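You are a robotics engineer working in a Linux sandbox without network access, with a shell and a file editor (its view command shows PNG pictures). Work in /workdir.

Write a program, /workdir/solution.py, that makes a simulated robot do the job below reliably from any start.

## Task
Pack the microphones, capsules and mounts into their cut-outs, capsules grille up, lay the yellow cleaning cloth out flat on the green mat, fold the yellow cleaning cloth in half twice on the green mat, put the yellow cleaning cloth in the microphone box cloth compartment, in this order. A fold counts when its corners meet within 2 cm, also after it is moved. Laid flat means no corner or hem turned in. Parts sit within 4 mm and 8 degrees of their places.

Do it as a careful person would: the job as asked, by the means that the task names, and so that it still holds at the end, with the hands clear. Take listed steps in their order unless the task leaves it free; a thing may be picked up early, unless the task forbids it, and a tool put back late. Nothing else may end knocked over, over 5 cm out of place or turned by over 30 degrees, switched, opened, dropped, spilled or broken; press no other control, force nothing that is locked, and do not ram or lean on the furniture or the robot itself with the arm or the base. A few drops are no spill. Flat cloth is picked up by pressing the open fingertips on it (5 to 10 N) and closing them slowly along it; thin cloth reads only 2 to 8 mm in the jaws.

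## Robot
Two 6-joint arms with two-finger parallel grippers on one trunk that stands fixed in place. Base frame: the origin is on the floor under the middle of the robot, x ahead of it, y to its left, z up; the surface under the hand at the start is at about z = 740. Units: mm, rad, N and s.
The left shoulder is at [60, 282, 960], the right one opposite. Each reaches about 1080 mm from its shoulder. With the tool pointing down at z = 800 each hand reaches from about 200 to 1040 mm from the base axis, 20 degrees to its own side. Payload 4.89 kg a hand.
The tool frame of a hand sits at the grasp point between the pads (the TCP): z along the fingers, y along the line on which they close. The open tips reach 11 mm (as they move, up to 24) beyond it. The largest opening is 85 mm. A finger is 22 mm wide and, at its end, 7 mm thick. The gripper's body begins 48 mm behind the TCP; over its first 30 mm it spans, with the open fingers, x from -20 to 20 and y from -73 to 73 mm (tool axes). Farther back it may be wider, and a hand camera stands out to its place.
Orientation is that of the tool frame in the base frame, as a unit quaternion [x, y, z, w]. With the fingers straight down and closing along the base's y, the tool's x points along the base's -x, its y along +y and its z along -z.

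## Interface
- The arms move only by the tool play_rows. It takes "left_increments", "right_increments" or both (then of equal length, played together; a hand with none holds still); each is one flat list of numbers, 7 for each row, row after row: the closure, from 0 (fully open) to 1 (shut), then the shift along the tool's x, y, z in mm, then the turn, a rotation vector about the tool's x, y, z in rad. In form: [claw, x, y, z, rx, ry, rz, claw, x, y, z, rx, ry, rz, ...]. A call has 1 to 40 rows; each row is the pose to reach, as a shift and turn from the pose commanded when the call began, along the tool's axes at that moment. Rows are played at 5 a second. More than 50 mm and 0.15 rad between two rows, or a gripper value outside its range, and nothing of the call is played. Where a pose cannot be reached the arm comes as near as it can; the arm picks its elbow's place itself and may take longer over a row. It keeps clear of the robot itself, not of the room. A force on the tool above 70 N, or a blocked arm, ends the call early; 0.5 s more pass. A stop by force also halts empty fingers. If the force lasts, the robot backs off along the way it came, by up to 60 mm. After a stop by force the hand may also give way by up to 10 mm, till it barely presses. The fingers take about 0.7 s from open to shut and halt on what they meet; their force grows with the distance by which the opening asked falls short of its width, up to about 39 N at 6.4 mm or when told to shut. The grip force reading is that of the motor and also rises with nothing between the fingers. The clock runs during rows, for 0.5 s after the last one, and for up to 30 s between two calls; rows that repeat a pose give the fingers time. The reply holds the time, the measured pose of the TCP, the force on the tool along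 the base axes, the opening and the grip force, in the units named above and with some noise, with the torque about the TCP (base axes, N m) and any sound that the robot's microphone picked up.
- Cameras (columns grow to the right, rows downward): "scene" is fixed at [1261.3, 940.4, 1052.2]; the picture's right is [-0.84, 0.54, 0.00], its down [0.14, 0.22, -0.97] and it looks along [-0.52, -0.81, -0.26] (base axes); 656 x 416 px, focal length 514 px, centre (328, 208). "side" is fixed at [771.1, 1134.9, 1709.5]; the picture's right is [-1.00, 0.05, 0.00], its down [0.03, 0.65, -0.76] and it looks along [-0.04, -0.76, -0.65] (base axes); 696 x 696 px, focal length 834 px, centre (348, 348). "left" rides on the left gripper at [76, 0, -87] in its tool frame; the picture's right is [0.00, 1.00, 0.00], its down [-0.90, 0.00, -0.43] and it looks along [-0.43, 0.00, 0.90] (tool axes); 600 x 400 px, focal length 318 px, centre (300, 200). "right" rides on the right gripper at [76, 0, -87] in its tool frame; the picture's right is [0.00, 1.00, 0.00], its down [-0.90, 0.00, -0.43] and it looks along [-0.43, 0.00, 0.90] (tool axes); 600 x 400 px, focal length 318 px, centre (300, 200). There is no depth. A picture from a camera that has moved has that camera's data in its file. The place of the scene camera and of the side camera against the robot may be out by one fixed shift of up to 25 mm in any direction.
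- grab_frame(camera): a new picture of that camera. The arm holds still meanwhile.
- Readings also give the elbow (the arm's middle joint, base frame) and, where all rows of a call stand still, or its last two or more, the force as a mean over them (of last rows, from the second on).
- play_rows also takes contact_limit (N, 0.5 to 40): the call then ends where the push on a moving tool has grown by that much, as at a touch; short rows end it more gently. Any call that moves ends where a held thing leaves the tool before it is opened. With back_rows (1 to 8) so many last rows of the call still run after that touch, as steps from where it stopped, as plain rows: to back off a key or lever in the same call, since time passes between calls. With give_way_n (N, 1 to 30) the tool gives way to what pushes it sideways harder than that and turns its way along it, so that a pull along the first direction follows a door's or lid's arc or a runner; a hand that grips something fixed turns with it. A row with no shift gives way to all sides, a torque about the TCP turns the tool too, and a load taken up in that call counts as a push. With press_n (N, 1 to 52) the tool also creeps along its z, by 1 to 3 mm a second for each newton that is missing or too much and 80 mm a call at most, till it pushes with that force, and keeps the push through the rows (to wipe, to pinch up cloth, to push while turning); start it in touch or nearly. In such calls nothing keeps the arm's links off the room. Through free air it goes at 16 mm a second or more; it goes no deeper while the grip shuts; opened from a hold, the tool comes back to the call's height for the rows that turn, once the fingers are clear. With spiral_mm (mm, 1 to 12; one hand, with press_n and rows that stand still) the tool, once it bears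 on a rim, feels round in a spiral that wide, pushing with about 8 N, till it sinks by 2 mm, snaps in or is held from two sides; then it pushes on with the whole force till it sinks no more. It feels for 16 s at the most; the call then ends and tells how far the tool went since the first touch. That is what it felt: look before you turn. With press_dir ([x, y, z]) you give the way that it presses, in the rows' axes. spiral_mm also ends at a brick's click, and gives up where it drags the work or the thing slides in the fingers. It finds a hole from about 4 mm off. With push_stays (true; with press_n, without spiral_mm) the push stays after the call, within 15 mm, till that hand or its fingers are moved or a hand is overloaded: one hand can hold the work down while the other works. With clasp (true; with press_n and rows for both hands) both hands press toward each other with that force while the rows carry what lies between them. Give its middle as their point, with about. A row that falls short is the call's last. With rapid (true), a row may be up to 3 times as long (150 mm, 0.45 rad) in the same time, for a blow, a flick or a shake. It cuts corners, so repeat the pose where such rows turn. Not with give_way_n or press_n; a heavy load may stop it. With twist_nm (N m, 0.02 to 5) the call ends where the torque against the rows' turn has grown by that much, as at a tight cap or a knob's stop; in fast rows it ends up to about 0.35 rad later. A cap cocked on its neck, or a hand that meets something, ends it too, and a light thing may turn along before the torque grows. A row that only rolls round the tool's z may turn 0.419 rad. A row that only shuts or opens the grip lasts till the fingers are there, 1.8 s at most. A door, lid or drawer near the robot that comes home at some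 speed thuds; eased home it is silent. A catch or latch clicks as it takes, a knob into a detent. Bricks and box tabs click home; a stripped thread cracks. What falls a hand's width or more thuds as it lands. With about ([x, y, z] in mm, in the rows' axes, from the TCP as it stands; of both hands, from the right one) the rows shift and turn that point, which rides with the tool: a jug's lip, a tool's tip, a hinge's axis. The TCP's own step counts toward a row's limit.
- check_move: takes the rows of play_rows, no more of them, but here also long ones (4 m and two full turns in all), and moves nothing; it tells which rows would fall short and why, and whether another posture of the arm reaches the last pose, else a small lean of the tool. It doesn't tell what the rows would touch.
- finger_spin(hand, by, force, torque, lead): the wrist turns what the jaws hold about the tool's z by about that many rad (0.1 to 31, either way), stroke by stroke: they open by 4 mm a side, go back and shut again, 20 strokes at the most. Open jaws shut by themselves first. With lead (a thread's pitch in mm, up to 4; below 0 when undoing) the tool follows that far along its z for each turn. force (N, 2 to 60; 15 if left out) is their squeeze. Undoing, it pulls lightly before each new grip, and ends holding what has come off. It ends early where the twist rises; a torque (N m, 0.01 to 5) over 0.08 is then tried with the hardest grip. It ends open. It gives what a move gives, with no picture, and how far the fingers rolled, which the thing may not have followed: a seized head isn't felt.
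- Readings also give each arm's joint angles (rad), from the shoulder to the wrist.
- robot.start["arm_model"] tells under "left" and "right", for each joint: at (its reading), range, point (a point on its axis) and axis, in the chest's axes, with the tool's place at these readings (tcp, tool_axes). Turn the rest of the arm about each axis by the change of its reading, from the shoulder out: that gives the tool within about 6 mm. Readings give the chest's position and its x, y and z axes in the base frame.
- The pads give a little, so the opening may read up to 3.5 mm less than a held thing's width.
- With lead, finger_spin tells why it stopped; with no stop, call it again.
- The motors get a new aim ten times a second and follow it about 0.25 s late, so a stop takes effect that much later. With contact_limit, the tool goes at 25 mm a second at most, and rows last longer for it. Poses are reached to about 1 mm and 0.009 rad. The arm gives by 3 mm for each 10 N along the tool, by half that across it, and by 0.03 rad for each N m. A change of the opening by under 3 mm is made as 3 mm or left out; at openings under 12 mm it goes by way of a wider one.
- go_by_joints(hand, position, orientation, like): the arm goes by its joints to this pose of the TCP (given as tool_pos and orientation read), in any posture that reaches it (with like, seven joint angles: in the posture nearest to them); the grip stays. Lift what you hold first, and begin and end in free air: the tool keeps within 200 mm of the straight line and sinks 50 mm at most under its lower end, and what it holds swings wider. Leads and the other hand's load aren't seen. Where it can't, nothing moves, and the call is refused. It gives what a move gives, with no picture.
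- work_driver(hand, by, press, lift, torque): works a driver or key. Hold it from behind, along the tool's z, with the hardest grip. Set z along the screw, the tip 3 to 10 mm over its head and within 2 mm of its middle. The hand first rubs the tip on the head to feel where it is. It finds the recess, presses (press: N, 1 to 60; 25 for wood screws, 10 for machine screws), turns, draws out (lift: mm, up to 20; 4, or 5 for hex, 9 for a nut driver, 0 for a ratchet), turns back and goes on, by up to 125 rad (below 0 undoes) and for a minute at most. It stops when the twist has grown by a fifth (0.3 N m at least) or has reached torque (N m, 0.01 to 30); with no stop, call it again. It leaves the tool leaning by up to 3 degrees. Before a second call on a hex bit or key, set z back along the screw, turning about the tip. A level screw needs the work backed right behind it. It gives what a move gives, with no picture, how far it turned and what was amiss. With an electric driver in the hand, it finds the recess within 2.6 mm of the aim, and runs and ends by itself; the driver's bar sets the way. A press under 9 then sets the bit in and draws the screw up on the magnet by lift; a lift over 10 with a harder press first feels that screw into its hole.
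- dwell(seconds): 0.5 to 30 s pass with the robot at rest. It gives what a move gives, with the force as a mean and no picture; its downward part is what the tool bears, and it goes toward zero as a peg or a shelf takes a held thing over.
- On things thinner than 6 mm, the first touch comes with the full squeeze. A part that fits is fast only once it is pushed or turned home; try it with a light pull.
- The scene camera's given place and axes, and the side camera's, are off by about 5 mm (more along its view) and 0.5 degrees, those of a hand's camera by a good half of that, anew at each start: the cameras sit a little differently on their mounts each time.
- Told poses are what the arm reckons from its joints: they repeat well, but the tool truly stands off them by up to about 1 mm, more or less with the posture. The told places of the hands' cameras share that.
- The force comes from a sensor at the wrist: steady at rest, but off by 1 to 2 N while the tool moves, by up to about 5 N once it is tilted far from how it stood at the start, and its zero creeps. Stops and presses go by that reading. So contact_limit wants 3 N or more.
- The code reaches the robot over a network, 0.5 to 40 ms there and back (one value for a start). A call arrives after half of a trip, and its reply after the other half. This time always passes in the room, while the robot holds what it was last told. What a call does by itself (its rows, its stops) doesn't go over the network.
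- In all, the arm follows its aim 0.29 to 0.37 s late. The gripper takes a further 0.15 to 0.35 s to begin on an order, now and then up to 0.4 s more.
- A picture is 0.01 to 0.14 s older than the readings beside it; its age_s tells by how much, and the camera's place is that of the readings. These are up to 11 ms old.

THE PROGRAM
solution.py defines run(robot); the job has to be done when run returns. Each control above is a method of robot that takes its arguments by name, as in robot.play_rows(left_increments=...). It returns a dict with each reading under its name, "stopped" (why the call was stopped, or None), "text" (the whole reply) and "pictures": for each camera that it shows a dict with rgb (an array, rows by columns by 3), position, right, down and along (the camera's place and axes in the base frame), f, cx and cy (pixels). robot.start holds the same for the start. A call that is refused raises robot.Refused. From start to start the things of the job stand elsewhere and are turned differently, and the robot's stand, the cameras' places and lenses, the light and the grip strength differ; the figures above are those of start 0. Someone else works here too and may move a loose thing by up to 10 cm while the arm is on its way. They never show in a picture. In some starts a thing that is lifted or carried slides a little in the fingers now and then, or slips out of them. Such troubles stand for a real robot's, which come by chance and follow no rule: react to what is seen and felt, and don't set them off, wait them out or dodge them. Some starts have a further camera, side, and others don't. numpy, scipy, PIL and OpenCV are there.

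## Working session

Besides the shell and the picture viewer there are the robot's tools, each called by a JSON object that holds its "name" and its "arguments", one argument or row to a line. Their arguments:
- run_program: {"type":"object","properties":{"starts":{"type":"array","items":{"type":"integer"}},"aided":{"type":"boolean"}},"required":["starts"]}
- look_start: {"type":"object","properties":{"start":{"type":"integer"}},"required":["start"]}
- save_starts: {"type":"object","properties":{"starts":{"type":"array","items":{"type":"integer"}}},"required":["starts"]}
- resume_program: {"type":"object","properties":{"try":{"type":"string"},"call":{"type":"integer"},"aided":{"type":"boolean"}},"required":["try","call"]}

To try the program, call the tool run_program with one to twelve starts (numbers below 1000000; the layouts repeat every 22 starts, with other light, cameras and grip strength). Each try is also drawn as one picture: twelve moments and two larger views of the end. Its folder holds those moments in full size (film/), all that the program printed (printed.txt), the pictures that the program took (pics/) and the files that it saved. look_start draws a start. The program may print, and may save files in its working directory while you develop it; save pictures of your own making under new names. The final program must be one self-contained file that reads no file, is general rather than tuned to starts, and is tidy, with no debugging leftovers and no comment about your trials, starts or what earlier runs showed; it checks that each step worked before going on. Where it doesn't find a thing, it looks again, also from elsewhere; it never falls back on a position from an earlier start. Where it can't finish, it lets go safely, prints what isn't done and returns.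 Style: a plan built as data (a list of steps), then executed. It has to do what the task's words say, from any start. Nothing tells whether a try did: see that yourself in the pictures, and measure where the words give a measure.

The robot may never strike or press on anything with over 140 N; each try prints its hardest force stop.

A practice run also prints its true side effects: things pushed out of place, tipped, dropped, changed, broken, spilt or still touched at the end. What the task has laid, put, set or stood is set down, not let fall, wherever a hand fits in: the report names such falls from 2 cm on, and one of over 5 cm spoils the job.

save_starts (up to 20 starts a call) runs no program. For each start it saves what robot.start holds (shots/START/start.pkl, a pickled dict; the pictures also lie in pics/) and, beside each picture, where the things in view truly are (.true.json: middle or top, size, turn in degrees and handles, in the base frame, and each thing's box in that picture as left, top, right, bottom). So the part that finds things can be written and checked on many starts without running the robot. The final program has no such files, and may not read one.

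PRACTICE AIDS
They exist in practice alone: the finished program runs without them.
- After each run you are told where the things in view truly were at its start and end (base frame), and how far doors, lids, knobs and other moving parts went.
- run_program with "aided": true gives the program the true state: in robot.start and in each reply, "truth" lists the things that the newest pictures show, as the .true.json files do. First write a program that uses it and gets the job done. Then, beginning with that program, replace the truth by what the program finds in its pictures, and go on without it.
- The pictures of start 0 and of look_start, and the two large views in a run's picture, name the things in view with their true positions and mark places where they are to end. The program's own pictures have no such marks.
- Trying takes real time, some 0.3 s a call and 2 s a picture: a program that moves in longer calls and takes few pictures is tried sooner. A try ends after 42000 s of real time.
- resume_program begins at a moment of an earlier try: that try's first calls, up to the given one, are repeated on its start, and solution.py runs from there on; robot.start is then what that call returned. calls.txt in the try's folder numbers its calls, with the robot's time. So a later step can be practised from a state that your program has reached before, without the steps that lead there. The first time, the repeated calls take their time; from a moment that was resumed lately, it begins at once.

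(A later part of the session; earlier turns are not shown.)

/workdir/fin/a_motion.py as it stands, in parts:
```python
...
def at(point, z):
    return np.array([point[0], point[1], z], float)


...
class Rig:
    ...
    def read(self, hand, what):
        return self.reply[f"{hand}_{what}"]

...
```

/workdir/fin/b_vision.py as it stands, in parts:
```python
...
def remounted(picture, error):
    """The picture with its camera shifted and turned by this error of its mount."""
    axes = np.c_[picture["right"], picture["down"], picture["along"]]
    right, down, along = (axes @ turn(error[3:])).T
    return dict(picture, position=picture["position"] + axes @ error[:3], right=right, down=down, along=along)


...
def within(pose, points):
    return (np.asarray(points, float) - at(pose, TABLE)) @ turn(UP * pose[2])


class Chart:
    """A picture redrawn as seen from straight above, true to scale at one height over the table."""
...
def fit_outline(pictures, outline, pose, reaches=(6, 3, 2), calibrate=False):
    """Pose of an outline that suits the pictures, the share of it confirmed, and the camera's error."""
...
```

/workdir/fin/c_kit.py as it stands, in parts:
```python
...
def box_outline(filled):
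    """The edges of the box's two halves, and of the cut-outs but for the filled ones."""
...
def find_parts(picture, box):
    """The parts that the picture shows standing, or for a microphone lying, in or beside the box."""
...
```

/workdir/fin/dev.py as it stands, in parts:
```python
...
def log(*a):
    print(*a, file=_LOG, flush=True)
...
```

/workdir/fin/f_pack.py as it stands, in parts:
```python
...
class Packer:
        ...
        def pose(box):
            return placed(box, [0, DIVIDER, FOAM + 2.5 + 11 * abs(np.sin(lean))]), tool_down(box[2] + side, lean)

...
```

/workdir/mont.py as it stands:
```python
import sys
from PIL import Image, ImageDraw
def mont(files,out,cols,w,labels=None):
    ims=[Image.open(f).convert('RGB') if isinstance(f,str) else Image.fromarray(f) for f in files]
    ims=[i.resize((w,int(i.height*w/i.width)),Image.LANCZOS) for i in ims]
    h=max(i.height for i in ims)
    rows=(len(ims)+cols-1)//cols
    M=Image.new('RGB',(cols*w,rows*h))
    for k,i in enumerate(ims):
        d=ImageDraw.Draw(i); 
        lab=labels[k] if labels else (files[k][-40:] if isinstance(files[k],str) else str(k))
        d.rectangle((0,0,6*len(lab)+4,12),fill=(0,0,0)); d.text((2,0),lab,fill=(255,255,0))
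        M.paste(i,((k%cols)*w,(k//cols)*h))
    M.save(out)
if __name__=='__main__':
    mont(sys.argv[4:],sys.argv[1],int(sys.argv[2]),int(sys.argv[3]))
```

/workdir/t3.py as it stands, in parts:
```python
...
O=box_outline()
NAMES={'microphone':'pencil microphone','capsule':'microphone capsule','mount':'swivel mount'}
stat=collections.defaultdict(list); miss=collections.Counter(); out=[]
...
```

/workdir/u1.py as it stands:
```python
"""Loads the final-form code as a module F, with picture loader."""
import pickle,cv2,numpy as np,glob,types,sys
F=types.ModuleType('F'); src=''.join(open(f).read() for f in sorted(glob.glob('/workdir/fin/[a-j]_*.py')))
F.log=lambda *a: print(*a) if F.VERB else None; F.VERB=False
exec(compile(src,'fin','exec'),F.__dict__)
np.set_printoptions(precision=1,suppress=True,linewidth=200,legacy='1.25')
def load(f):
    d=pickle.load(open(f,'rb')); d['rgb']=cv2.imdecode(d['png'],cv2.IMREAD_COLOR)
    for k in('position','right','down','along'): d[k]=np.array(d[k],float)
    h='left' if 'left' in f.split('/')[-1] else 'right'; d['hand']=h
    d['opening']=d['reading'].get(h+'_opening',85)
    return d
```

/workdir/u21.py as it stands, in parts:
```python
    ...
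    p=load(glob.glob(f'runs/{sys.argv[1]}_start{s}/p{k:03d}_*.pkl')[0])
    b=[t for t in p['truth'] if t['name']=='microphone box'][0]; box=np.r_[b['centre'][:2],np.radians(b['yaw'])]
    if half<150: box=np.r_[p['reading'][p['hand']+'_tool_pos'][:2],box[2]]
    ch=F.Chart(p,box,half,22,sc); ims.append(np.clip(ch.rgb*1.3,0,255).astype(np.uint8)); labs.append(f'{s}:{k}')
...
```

View /workdir/v/a.jpg

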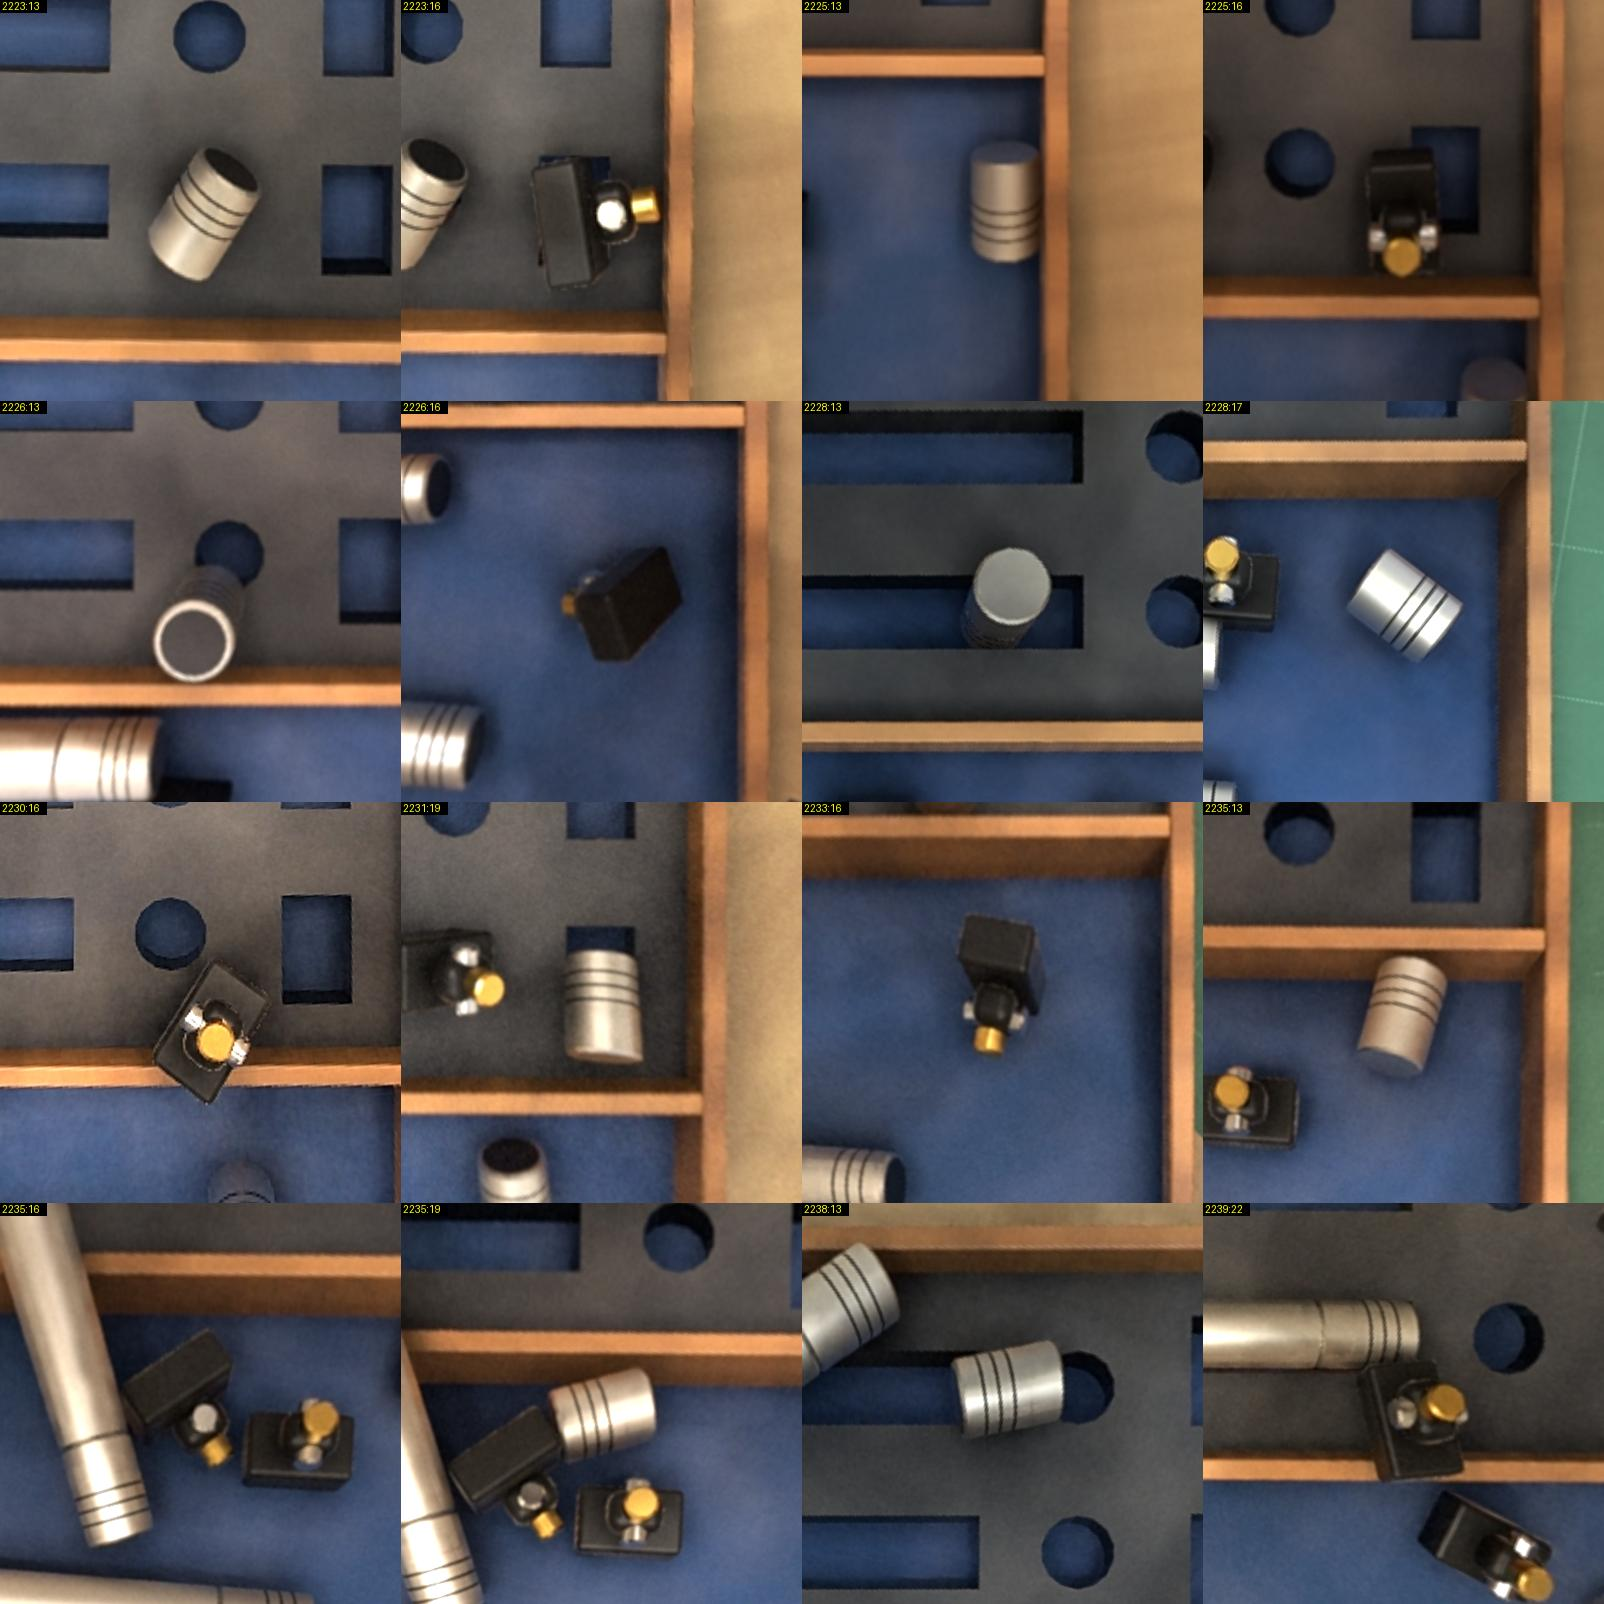

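```bash
cd /workdir; for d in runs/03[3-9]_start*; do f=$d/log.txt; [ -f $f ] || continue; awk -v d=$d '/^STEP find the mat/{exit} /^grasp/{g=$0} {h[NR]=$0} /held thing left|lost it/{if(!seen[g]++){print "== " d " " g; print h[NR-2]; print h[NR-1]; print}}' $f | cut -c1-190; done
```

```text
== runs/033_start323 grasp microphone left [239.5  -0.1  -0. ] 16.0 [-17.8 114.3  16. ]
  #35 t=57.6 n=2 l [383.1, -45.3, 780.1] F[-0.6, -0.8, 0.1] o36.4 g0.0
  #36 t=59.0 n=1 l [383.1, -45.3, 780.1] F[-0.7, -0.5, 0.3] o20.4 g24.2
  #37 t=60.2 n=13 l [410.3, -63.9, 819.0] F[-0.3, -0.1, -0.3] o0.0 g19.8 stopped in row 4 (left hand): the held thing left the tool; the commanded pose is now the measured one
== runs/034_start2008 grasp capsule left [ 0.  0. -0.] 37.0 [ 78.1 116.7  21. ]
  #65 t=100.6 n=2 l [674.0, 285.0, 784.9] F[-0.1, -0.7, 0.7] o37.6 g0.0
  #66 t=102.0 n=1 l [674.0, 285.2, 785.0] F[-0.3, 0.0, 0.6] o20.7 g21.1
  #67 t=103.4 n=13 l [696.3, 240.7, 823.0] F[-0.2, 0.0, 0.8] o0.0 g17.4 stopped in row 5 (left hand): the held thing left the tool; the commanded pose is now the measured one
== runs/034_start2009 grasp microphone left [350.1  -0.5  -0. ] 36.0 [-25.3  59.3  16. ]
  #20 t=32.6 n=2 l [692.0, 60.4, 780.2] F[0.2, 0.0, 0.6] o36.5 g0.0
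  #21 t=34.2 n=1 l [691.9, 60.4, 780.2] F[0.3, -0.2, 0.6] o20.5 g27.6
  #22 t=36.8 n=13 l [749.6, 218.8, 818.5] F[1.1, -0.3, 0.8] o0.0 g20.2 stopped in row 11 (left hand): the held thing left the tool; the commanded pose is now the measured one
== runs/034_start2009 grasp microphone left [347.4   1.   -0. ] 36.0 [-35.2 -77.4  26. ]
  #34 t=58.0 n=2 l [734.6, 190.8, 790.0] F[0.8, -0.5, 0.3] o35.8 g0.1
  #35 t=59.3 n=1 l [734.7, 190.8, 791.7] F[0.3, -0.4, 3.6] o16.3 g27.9
  #36 t=60.3 n=7 l [737.0, 196.6, 817.6] F[0.3, -0.6, 0.0] o0.0 g22.5 stopped in row 3 (left hand): the held thing left the tool; the commanded pose is now the measured one
== runs/034_start2009 grasp microphone left [347.1  -0.1  -0. ] 36.0 [-35.3 -78.2  26. ]
  #50 t=85.5 n=2 l [734.7, 191.6, 789.9] F[0.8, -0.3, 0.3] o36.5 g0.2
  #51 t=87.0 n=1 l [734.9, 191.6, 791.9] F[0.2, 0.1, 3.5] o16.3 g28.1
  #52 t=88.0 n=7 l [737.9, 198.2, 817.6] F[0.1, -0.5, 0.0] o0.0 g22.2 stopped in row 3 (left hand): the held thing left the tool; the commanded pose is now the measured one
== runs/034_start2009 grasp microphone left [346.3  -0.   -0. ] 36.0 [-35.2 -78.5  26. ]
  #60 t=99.8 n=2 l [734.9, 191.8, 790.4] F[0.4, 0.0, 1.1] o35.8 g0.0
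  #61 t=101.2 n=1 l [735.2, 191.6, 791.9] F[-0.7, -0.1, 4.9] o16.3 g27.8
  #62 t=102.2 n=7 l [738.2, 198.8, 817.2] F[1.1, -0.4, -0.1] o0.0 g21.8 stopped in row 3 (left hand): the held thing left the tool; the commanded pose is now the measured one
== runs/034_start2009 grasp microphone left [346.3   1.   -0. ] 36.0 [-35.5 -78.5  26. ]
  #70 t=116.1 n=2 l [735.4, 192.4, 789.7] F[0.9, -0.4, 0.8] o36.5 g0.1
  #71 t=117.6 n=1 l [735.5, 192.2, 791.4] F[-0.4, -0.5, 4.1] o16.6 g28.0
  #72 t=118.7 n=7 l [738.9, 199.7, 817.5] F[0.4, -0.9, 0.3] o0.0 g20.4 stopped in row 3 (left hand): the held thing left the tool; the commanded pose is now the measured one
== runs/034_start2009 grasp microphone left [346.3   1.7  -0. ] 36.0 [-35.7 -79.5  26. ]
  #84 t=134.5 n=2 l [735.9, 192.2, 790.0] F[1.0, 0.3, 0.5] o36.5 g0.0
  #85 t=135.8 n=1 l [736.0, 192.2, 791.6] F[0.1, -0.4, 3.5] o16.3 g28.2
  #86 t=136.8 n=7 l [737.1, 196.7, 817.5] F[0.5, -0.4, 0.1] o0.0 g23.1 stopped in row 3 (left hand): the held thing left the tool; the commanded pose is now the measured one
== runs/034_start2009 grasp microphone left [346.3   2.3  -0. ] 36.0 [-35.7 -79.5  26. ]
  #94 t=150.5 n=2 l [735.4, 192.1, 789.8] F[0.5, 0.6, 0.5] o35.8 g0.0
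  #95 t=151.8 n=1 l [735.6, 192.3, 791.7] F[0.6, 0.8, 3.8] o16.6 g28.1
  #96 t=152.9 n=7 l [738.4, 198.8, 817.6] F[0.0, 0.7, -1.0] o0.0 g21.6 stopped in row 3 (left hand): the held thing left the tool; the commanded pose is now the measured one
== runs/034_start2009 grasp microphone left [345.1   0.3  -0. ] 36.0 [-35.7 -79.4  26. ]
  #104 t=166.7 n=2 l [735.4, 193.1, 790.1] F[-0.1, 0.2, 1.0] o36.5 g0.0
  #105 t=168.1 n=1 l [735.5, 193.0, 791.4] F[-0.4, -0.4, 3.3] o16.6 g27.8
  #106 t=169.1 n=7 l [737.8, 197.5, 817.5] F[-0.1, -0.4, -0.5] o0.0 g20.1 stopped in row 3 (left hand): the held thing left the tool; the commanded pose is now the measured one
== runs/034_start2009 grasp microphone left [344.1   1.3  -0. ] 36.0 [-35.7 -80.9  26. ]
  #123 t=197.1 n=2 l [735.7, 194.0, 789.6] F[0.1, 1.0, 0.7] o35.8 g0.1
  #124 t=198.5 n=1 l [736.0, 193.9, 791.5] F[0.4, 0.0, 3.8] o16.6 g28.0
  #125 t=199.5 n=7 l [738.9, 200.5, 816.9] F[0.5, -0.1, 0.6] o0.0 g23.1 stopped in row 3 (left hand): the held thing left the tool; the commanded pose is now the measured one
== runs/034_start2009 grasp microphone left [343.3   1.2  -0. ] 36.0 [-36.  -81.3  26. ]
  #142 t=226.6 n=2 l [736.5, 194.6, 789.2] F[0.7, 0.1, 0.9] o35.8 g0.1
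  #143 t=228.1 n=1 l [736.3, 194.4, 791.0] F[0.3, -1.2, 4.1] o17.3 g28.1
  #144 t=229.2 n=7 l [738.7, 201.8, 817.3] F[0.6, 0.1, 0.2] o0.0 g22.5 stopped in row 3 (left hand): the held thing left the tool; the commanded pose is now the measured one
== runs/034_start2009 grasp microphone left [343.3   2.1  -0. ] 36.0 [-35.9 -81.2  26. ]
  #152 t=243.1 n=2 l [735.8, 195.4, 789.9] F[0.3, 0.4, 0.5] o35.8 g0.0
  #153 t=244.4 n=1 l [735.9, 194.8, 791.7] F[-0.5, -1.1, 4.1] o16.3 g27.6
  #154 t=245.5 n=7 l [739.0, 200.4, 817.7] F[-0.2, -1.3, -0.2] o0.0 g22.3 stopped in row 3 (left hand): the held thing left the tool; the commanded pose is now the measured one
== runs/034_start2009 grasp microphone left [342.8   1.2  -0. ] 36.0 [-36.6 -81.   26. ]
  #166 t=261.8 n=2 l [736.7, 195.1, 789.8] F[-0.2, -0.5, 1.0] o35.5 g0.2
  #167 t=263.1 n=1 l [736.8, 194.4, 791.7] F[0.3, -0.5, 3.7] o16.6 g27.7
  #168 t=264.1 n=7 l [739.0, 202.2, 817.2] F[-0.4, -0.1, 0.4] o0.0 g22.5 stopped in row 3 (left hand): the held thing left the tool; the commanded pose is now the measured one
== runs/034_start2009 grasp microphone left [343.6   2.3  -0. ] 36.0 [-36.6 -81.6  26. ]
  #176 t=278.1 n=2 l [737.0, 195.7, 790.0] F[0.3, 0.4, 1.2] o35.5 g0.0
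  #177 t=279.4 n=1 l [737.1, 195.2, 791.7] F[0.1, -1.3, 3.9] o16.3 g28.2
  #178 t=280.5 n=7 l [739.7, 200.7, 818.3] F[0.2, 0.2, 0.0] o0.0 g22.7 stopped in row 3 (left hand): the held thing left the tool; the commanded pose is now the measured one
== runs/034_start2009 grasp microphone left [343.    0.4  -0. ] 36.0 [-37.3 -81.   26. ]
  #195 t=308.5 n=2 l [738.1, 195.3, 789.8] F[0.4, 0.0, 1.3] o35.8 g0.0
  #196 t=310.1 n=1 l [738.4, 195.0, 791.7] F[1.1, -0.6, 3.5] o16.3 g27.6
  #197 t=311.1 n=7 l [740.0, 200.1, 817.7] F[0.2, -0.6, 0.2] o0.0 g21.9 stopped in row 3 (left hand): the held thing left the tool; the commanded pose is now the measured one
== runs/034_start2009 grasp microphone left [343.3   1.5  -0. ] 36.0 [-38.3 -81.2  26. ]
  #235 t=371.1 n=2 l [738.9, 196.2, 790.0] F[0.7, 0.0, 0.7] o35.8 g0.0
  #236 t=372.5 n=1 l [738.9, 195.7, 791.8] F[0.5, -1.2, 3.9] o16.3 g27.7
  #237 t=373.4 n=7 l [740.4, 200.8, 817.2] F[0.1, -0.1, -0.5] o0.0 g22.1 stopped in row 3 (left hand): the held thing left the tool; the commanded pose is now the measured one
== runs/034_start2009 grasp microphone left [343.5   1.3  -0. ] 36.0 [-37.9 -81.   26. ]
  #245 t=387.5 n=2 l [739.7, 196.4, 790.1] F[0.7, -0.3, 0.8] o36.5 g0.0
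  #246 t=389.1 n=1 l [739.4, 196.0, 791.7] F[-0.4, -1.7, 3.4] o16.3 g27.6
  #247 t=390.0 n=7 l [741.2, 201.1, 817.4] F[0.8, 0.2, 0.3] o0.0 g20.7 stopped in row 3 (left hand): the held thing left the tool; the commanded pose is now the measured one
== runs/034_start2009 grasp microphone left [343.7   0.9  -0. ] 36.0 [-37.7 -81.4  26. ]
  #277 t=440.9 n=2 l [738.4, 196.7, 789.7] F[1.0, 0.2, 0.8] o35.8 g0.0
  #278 t=442.5 n=1 l [738.6, 196.6, 791.7] F[0.4, 0.1, 3.8] o16.6 g28.1
  #279 t=443.5 n=7 l [740.7, 202.6, 817.1] F[0.0, -0.5, 0.0] o0.0 g21.6 stopped in row 3 (left hand): the held thing left the tool; the commanded pose is now the measured one
== runs/039_start2204 grasp microphone left [394.1  -0.4  -0. ] 36.0 [-18.2 115.8  16. ]
  #35 t=54.2 n=2 l [761.2, -3.3, 779.7] F[0.0, 0.1, 0.2] o35.6 g0.0
  #36 t=55.4 n=1 l [761.1, -3.2, 779.7] F[-0.4, 0.2, 0.1] o20.4 g40.3
  #37 t=57.4 n=13 l [708.7, 91.5, 817.4] F[0.0, -0.1, 0.4] o0.0 g32.0 stopped in row 8 (left hand): the held thing left the tool; the commanded pose is now the measured one
== runs/039_start2205 grasp microphone left [342.    0.2  -0. ] 36.0 [-25.5  59.6  16. ]
  #20 t=32.4 n=2 l [741.9, -57.7, 780.3] F[-0.2, 0.0, -0.3] o35.6 g0.1
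  #21 t=33.9 n=1 l [741.9, -57.8, 780.4] F[-0.2, 0.1, -0.3] o20.5 g34.2
  #22 t=35.9 n=13 l [796.3, 43.2, 817.5] F[-0.3, -0.1, -0.1] o0.0 g27.4 stopped in row 8 (left hand): the held thing left the tool; the commanded pose is now the measured one
== runs/039_start2210 grasp microphone left [364.3   0.5  -0. ] 36.0 [-18.6 115.2  16. ]
  #35 t=56.5 n=2 l [762.5, 177.0, 780.5] F[-0.7, 0.1, 0.5] o36.0 g0.0
  #36 t=57.8 n=1 l [762.4, 177.0, 780.5] F[-0.8, 0.1, 0.5] o20.5 g21.7
  #37 t=60.6 n=13 l [760.2, -17.9, 818.3] F[-0.4, 0.1, 0.4] o0.0 g16.9 stopped in row 12 (left hand): the held thing left the tool; the commanded pose is now the measured one
== runs/039_start2210 grasp capsule left [345.   0.  -0.] 37.0 [ 78.  114.1  21. ]
  #75 t=122.5 n=2 l [857.6, 189.7, 784.8] F[-0.3, 0.3, 0.3] o37.4 g0.1
  #76 t=123.8 n=1 l [857.6, 189.7, 784.8] F[-0.3, 0.3, 0.2] o20.9 g22.1
  #77 t=126.3 n=13 l [852.2, 48.1, 823.1] F[-0.2, 0.2, 0.1] o0.0 g15.5 stopped in row 9 (left hand): the held thing left the tool; the commanded pose is now the measured one
```

```bash
cd /workdir; cat > u22.py <<'EOF'
"""evaluates find_parts on drop pictures; draws results"""
from u1 import *
from mont import mont
import re
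from multiprocessing import Pool
KIND={'pencil microphone':'microphone','microphone capsule':'capsule'}
def prep(f):
    p=load(f); m=re.search(r'calib '+p['hand']+r' \[.*?\] \S+ \S+ \[(.*?)\] \[(.*?)\]',open(f.rsplit('/',1)[0]+'/log.txt').read())
    if m: p=F.remounted(p,np.r_[np.array(m[1].split(),float),np.radians(np.array(m[2].split(','),float))])
    b=[t for t in p['truth'] if t['name']=='microphone box'][0]; box=np.r_[b['centre'][:2],np.radians(b['yaw'])]
    box=max((F.fit_outline([p],F.box_outline(set()),box+[0,0,a],(6,3,2)) for a in(0,np.pi)),key=lambda r:r[1])[0]
    return p,box
def one(f):
    p,box=prep(f); parts=F.find_parts(p,box); close=p['position'][2]<1000; out=[]; used=set(); n=0
    for t in p['truth']:
        k=KIND.get(t['name'],'mount' if 'mount' in t['name'] else None)
        if not k: continue
        c=np.array(t['centre'],float); tilt=t.get('tilt',0); up=k=='microphone' or tilt<35
        near=np.linalg.norm(c[:2]-p['reading'][p['hand']+'_tool_pos'][:2])<15
        if close and not near: 
            used|={i for i,q in enumerate(parts) if np.linalg.norm(q.pose[:2]-c[:2])<25}; continue
        n+=1
        m=[(np.linalg.norm(q.pose[:2]-c[:2]),i) for i,q in enumerate(parts) if q.kind==k]
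        d,i=min(m,default=(99,0)); w=F.within(box,c).round().astype(int).tolist()
        if d>20: out.append(f'MISS {k[:3]} {w} t{tilt}')
        else:
            used.add(i); st=getattr(parts[i],'stands',True)
            if st!=up or d>5: out.append(f'{"OK" if st==up else "WRONG"} {k[:3]} {w} t{tilt} d{d:.0f}')
    out+=[f'FALSE {q.kind[:3]} {F.within(box,F.at(q.pose,0))[:2].round().tolist()} {getattr(q,"stands","")}' for i,q in enumerate(parts) if i not in used]
    return f[14:18]+':'+str(int(f[20:23]))+'c'*close,n,out
if __name__=='__main__':
    fs=[f for f in sorted(glob.glob(f'runs/{sys.argv[1]}_start*/p*.pkl')) if int(f.split('/p')[-1][:3])>=8]
    import collections; C=collections.Counter(); seen=set()
    with Pool(2) as P:
        for name,n,out in P.imap(one,fs):
            C['n']+=n
            for o in out: C[o.split()[0]]+=1
            new=[o for o in out if (name[:4],name[-1]=='c',re.sub(r'(\d)\d\b',r'\1',o)[:24]) not in seen]; seen|={(name[:4],name[-1]=='c',re.sub(r'(\d)\d\b',r'\1',o)[:24]) for o in out}
            if new: print(name,'; '.join(new))
    print(C)
EOF
OMP_NUM_THREADS=1 python3 u22.py 041 2>&1 | cut -c1-200 | tail -70
```

```text
multiprocessing.pool.RemoteTraceback: 
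"""
Traceback (most recent call last):
  File "/workdir/u22.py", line 30, in one
    return f[14:18]+':'+str(int(f[20:23]))+'c'*close,n,out
                                           ~~~^~~~~~
TypeError: can't multiply sequence by non-int of type 'numpy.bool'
"""

The above exception was the direct cause of the following exception:

Traceback (most recent call last):
  File "/workdir/u22.py", line 35, in <module>
    for name,n,out in P.imap(one,fs):
                      ~~~~~~^^^^^^^^
TypeError: can't multiply sequence by non-int of type 'numpy.bool'
```

```bash
cd /workdir; sed -i "s/close=p\['position'\]\[2\]<1000/close=bool(p['position'][2]<1000)/" u22.py; cat > u23.py <<'EOF'
from u22 import *
ims=[];labs=[]
for a in sys.argv[2:]:
  s,ks=a.split(':')
  for k in map(int,ks.split(',')):
    p,box=prep(glob.glob(f'runs/{sys.argv[1]}_start{s}/p{k:03d}_*.pkl')[0])
    ch=F.Chart(p,box,180.,F.FLOOR+16,1.); local=F.within(box,ch.points); inner=ch.seen&(abs(local[...,:2])<F.INNER_HALF).all(2)
    light=ch.rgb[...,0]/np.median(ch.rgb[...,:2][inner]); r,g,b=np.moveaxis(cv2.blur(ch.hue,(2,2)),2,0)
    metal=(light>1.3)&(abs(r-b-.035)<.09)
    floor=np.median(ch.rgb[inner&(local[...,1]>-30)],0); foam=np.median(ch.rgb[inner&(local[...,1]<-50)],0)
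    black=(light<.9)&(abs(b-r)<.07)
    im=np.clip(ch.rgb*1.3,0,255).astype(np.uint8); m=np.zeros_like(im); m[...,2]=90*inner; m[metal]=255; m[black]=(200,0,0); m[black&(ch.rgb.sum(2)<.7*foam.sum())]=(0,200,0)
    ims.append(np.hstack([im[:,50:-50],m[:,50:-50]])); labs.append(f'{s}:{k}'); print(s,k,floor,foam)
rows=[np.hstack(ims[i:i+3]) for i in range(0,len(ims),3)]
cv2.imwrite('v/a.jpg',np.vstack(rows)[...,::-1])
EOF
python3 u23.py 041 2223:20 2225:20 2226:20 2228:20 2230:18 2231:24 2233:22 2235:21 2238:24 2239:24 2225:13 2235:19
```

```text
2223 20 [53.7 66.1 89.8] [66.4 65.  67.8]
2225 20 [49.7 58.  77.5] [57.9 50.9 48.9]
2226 20 [58.  67.8 93.7] [70.5 63.4 66.3]
2228 20 [ 54.1  75.1 110.5] [56.7 56.9 62. ]
2230 18 [ 72.3  84.  112.5] [87.6 78.9 79.5]
2231 24 [ 62.   75.6 105. ] [64.2 58.5 58.9]
2233 22 [55.1 67.3 92. ] [60.2 54.8 56.6]
2235 21 [60.  71.  95.5] [62.8 56.2 58.2]
2238 24 [51.5 68.6 99.6] [48.7 48.1 52.1]
2239 24 [ 67.9  81.2 107.1] [82.  75.4 72.1]
2225 13 [43.7 49.1 64.2] [57.  50.1 46.7]
2235 19 [57.4 65.6 85. ] [62.8 55.4 54.7]
```

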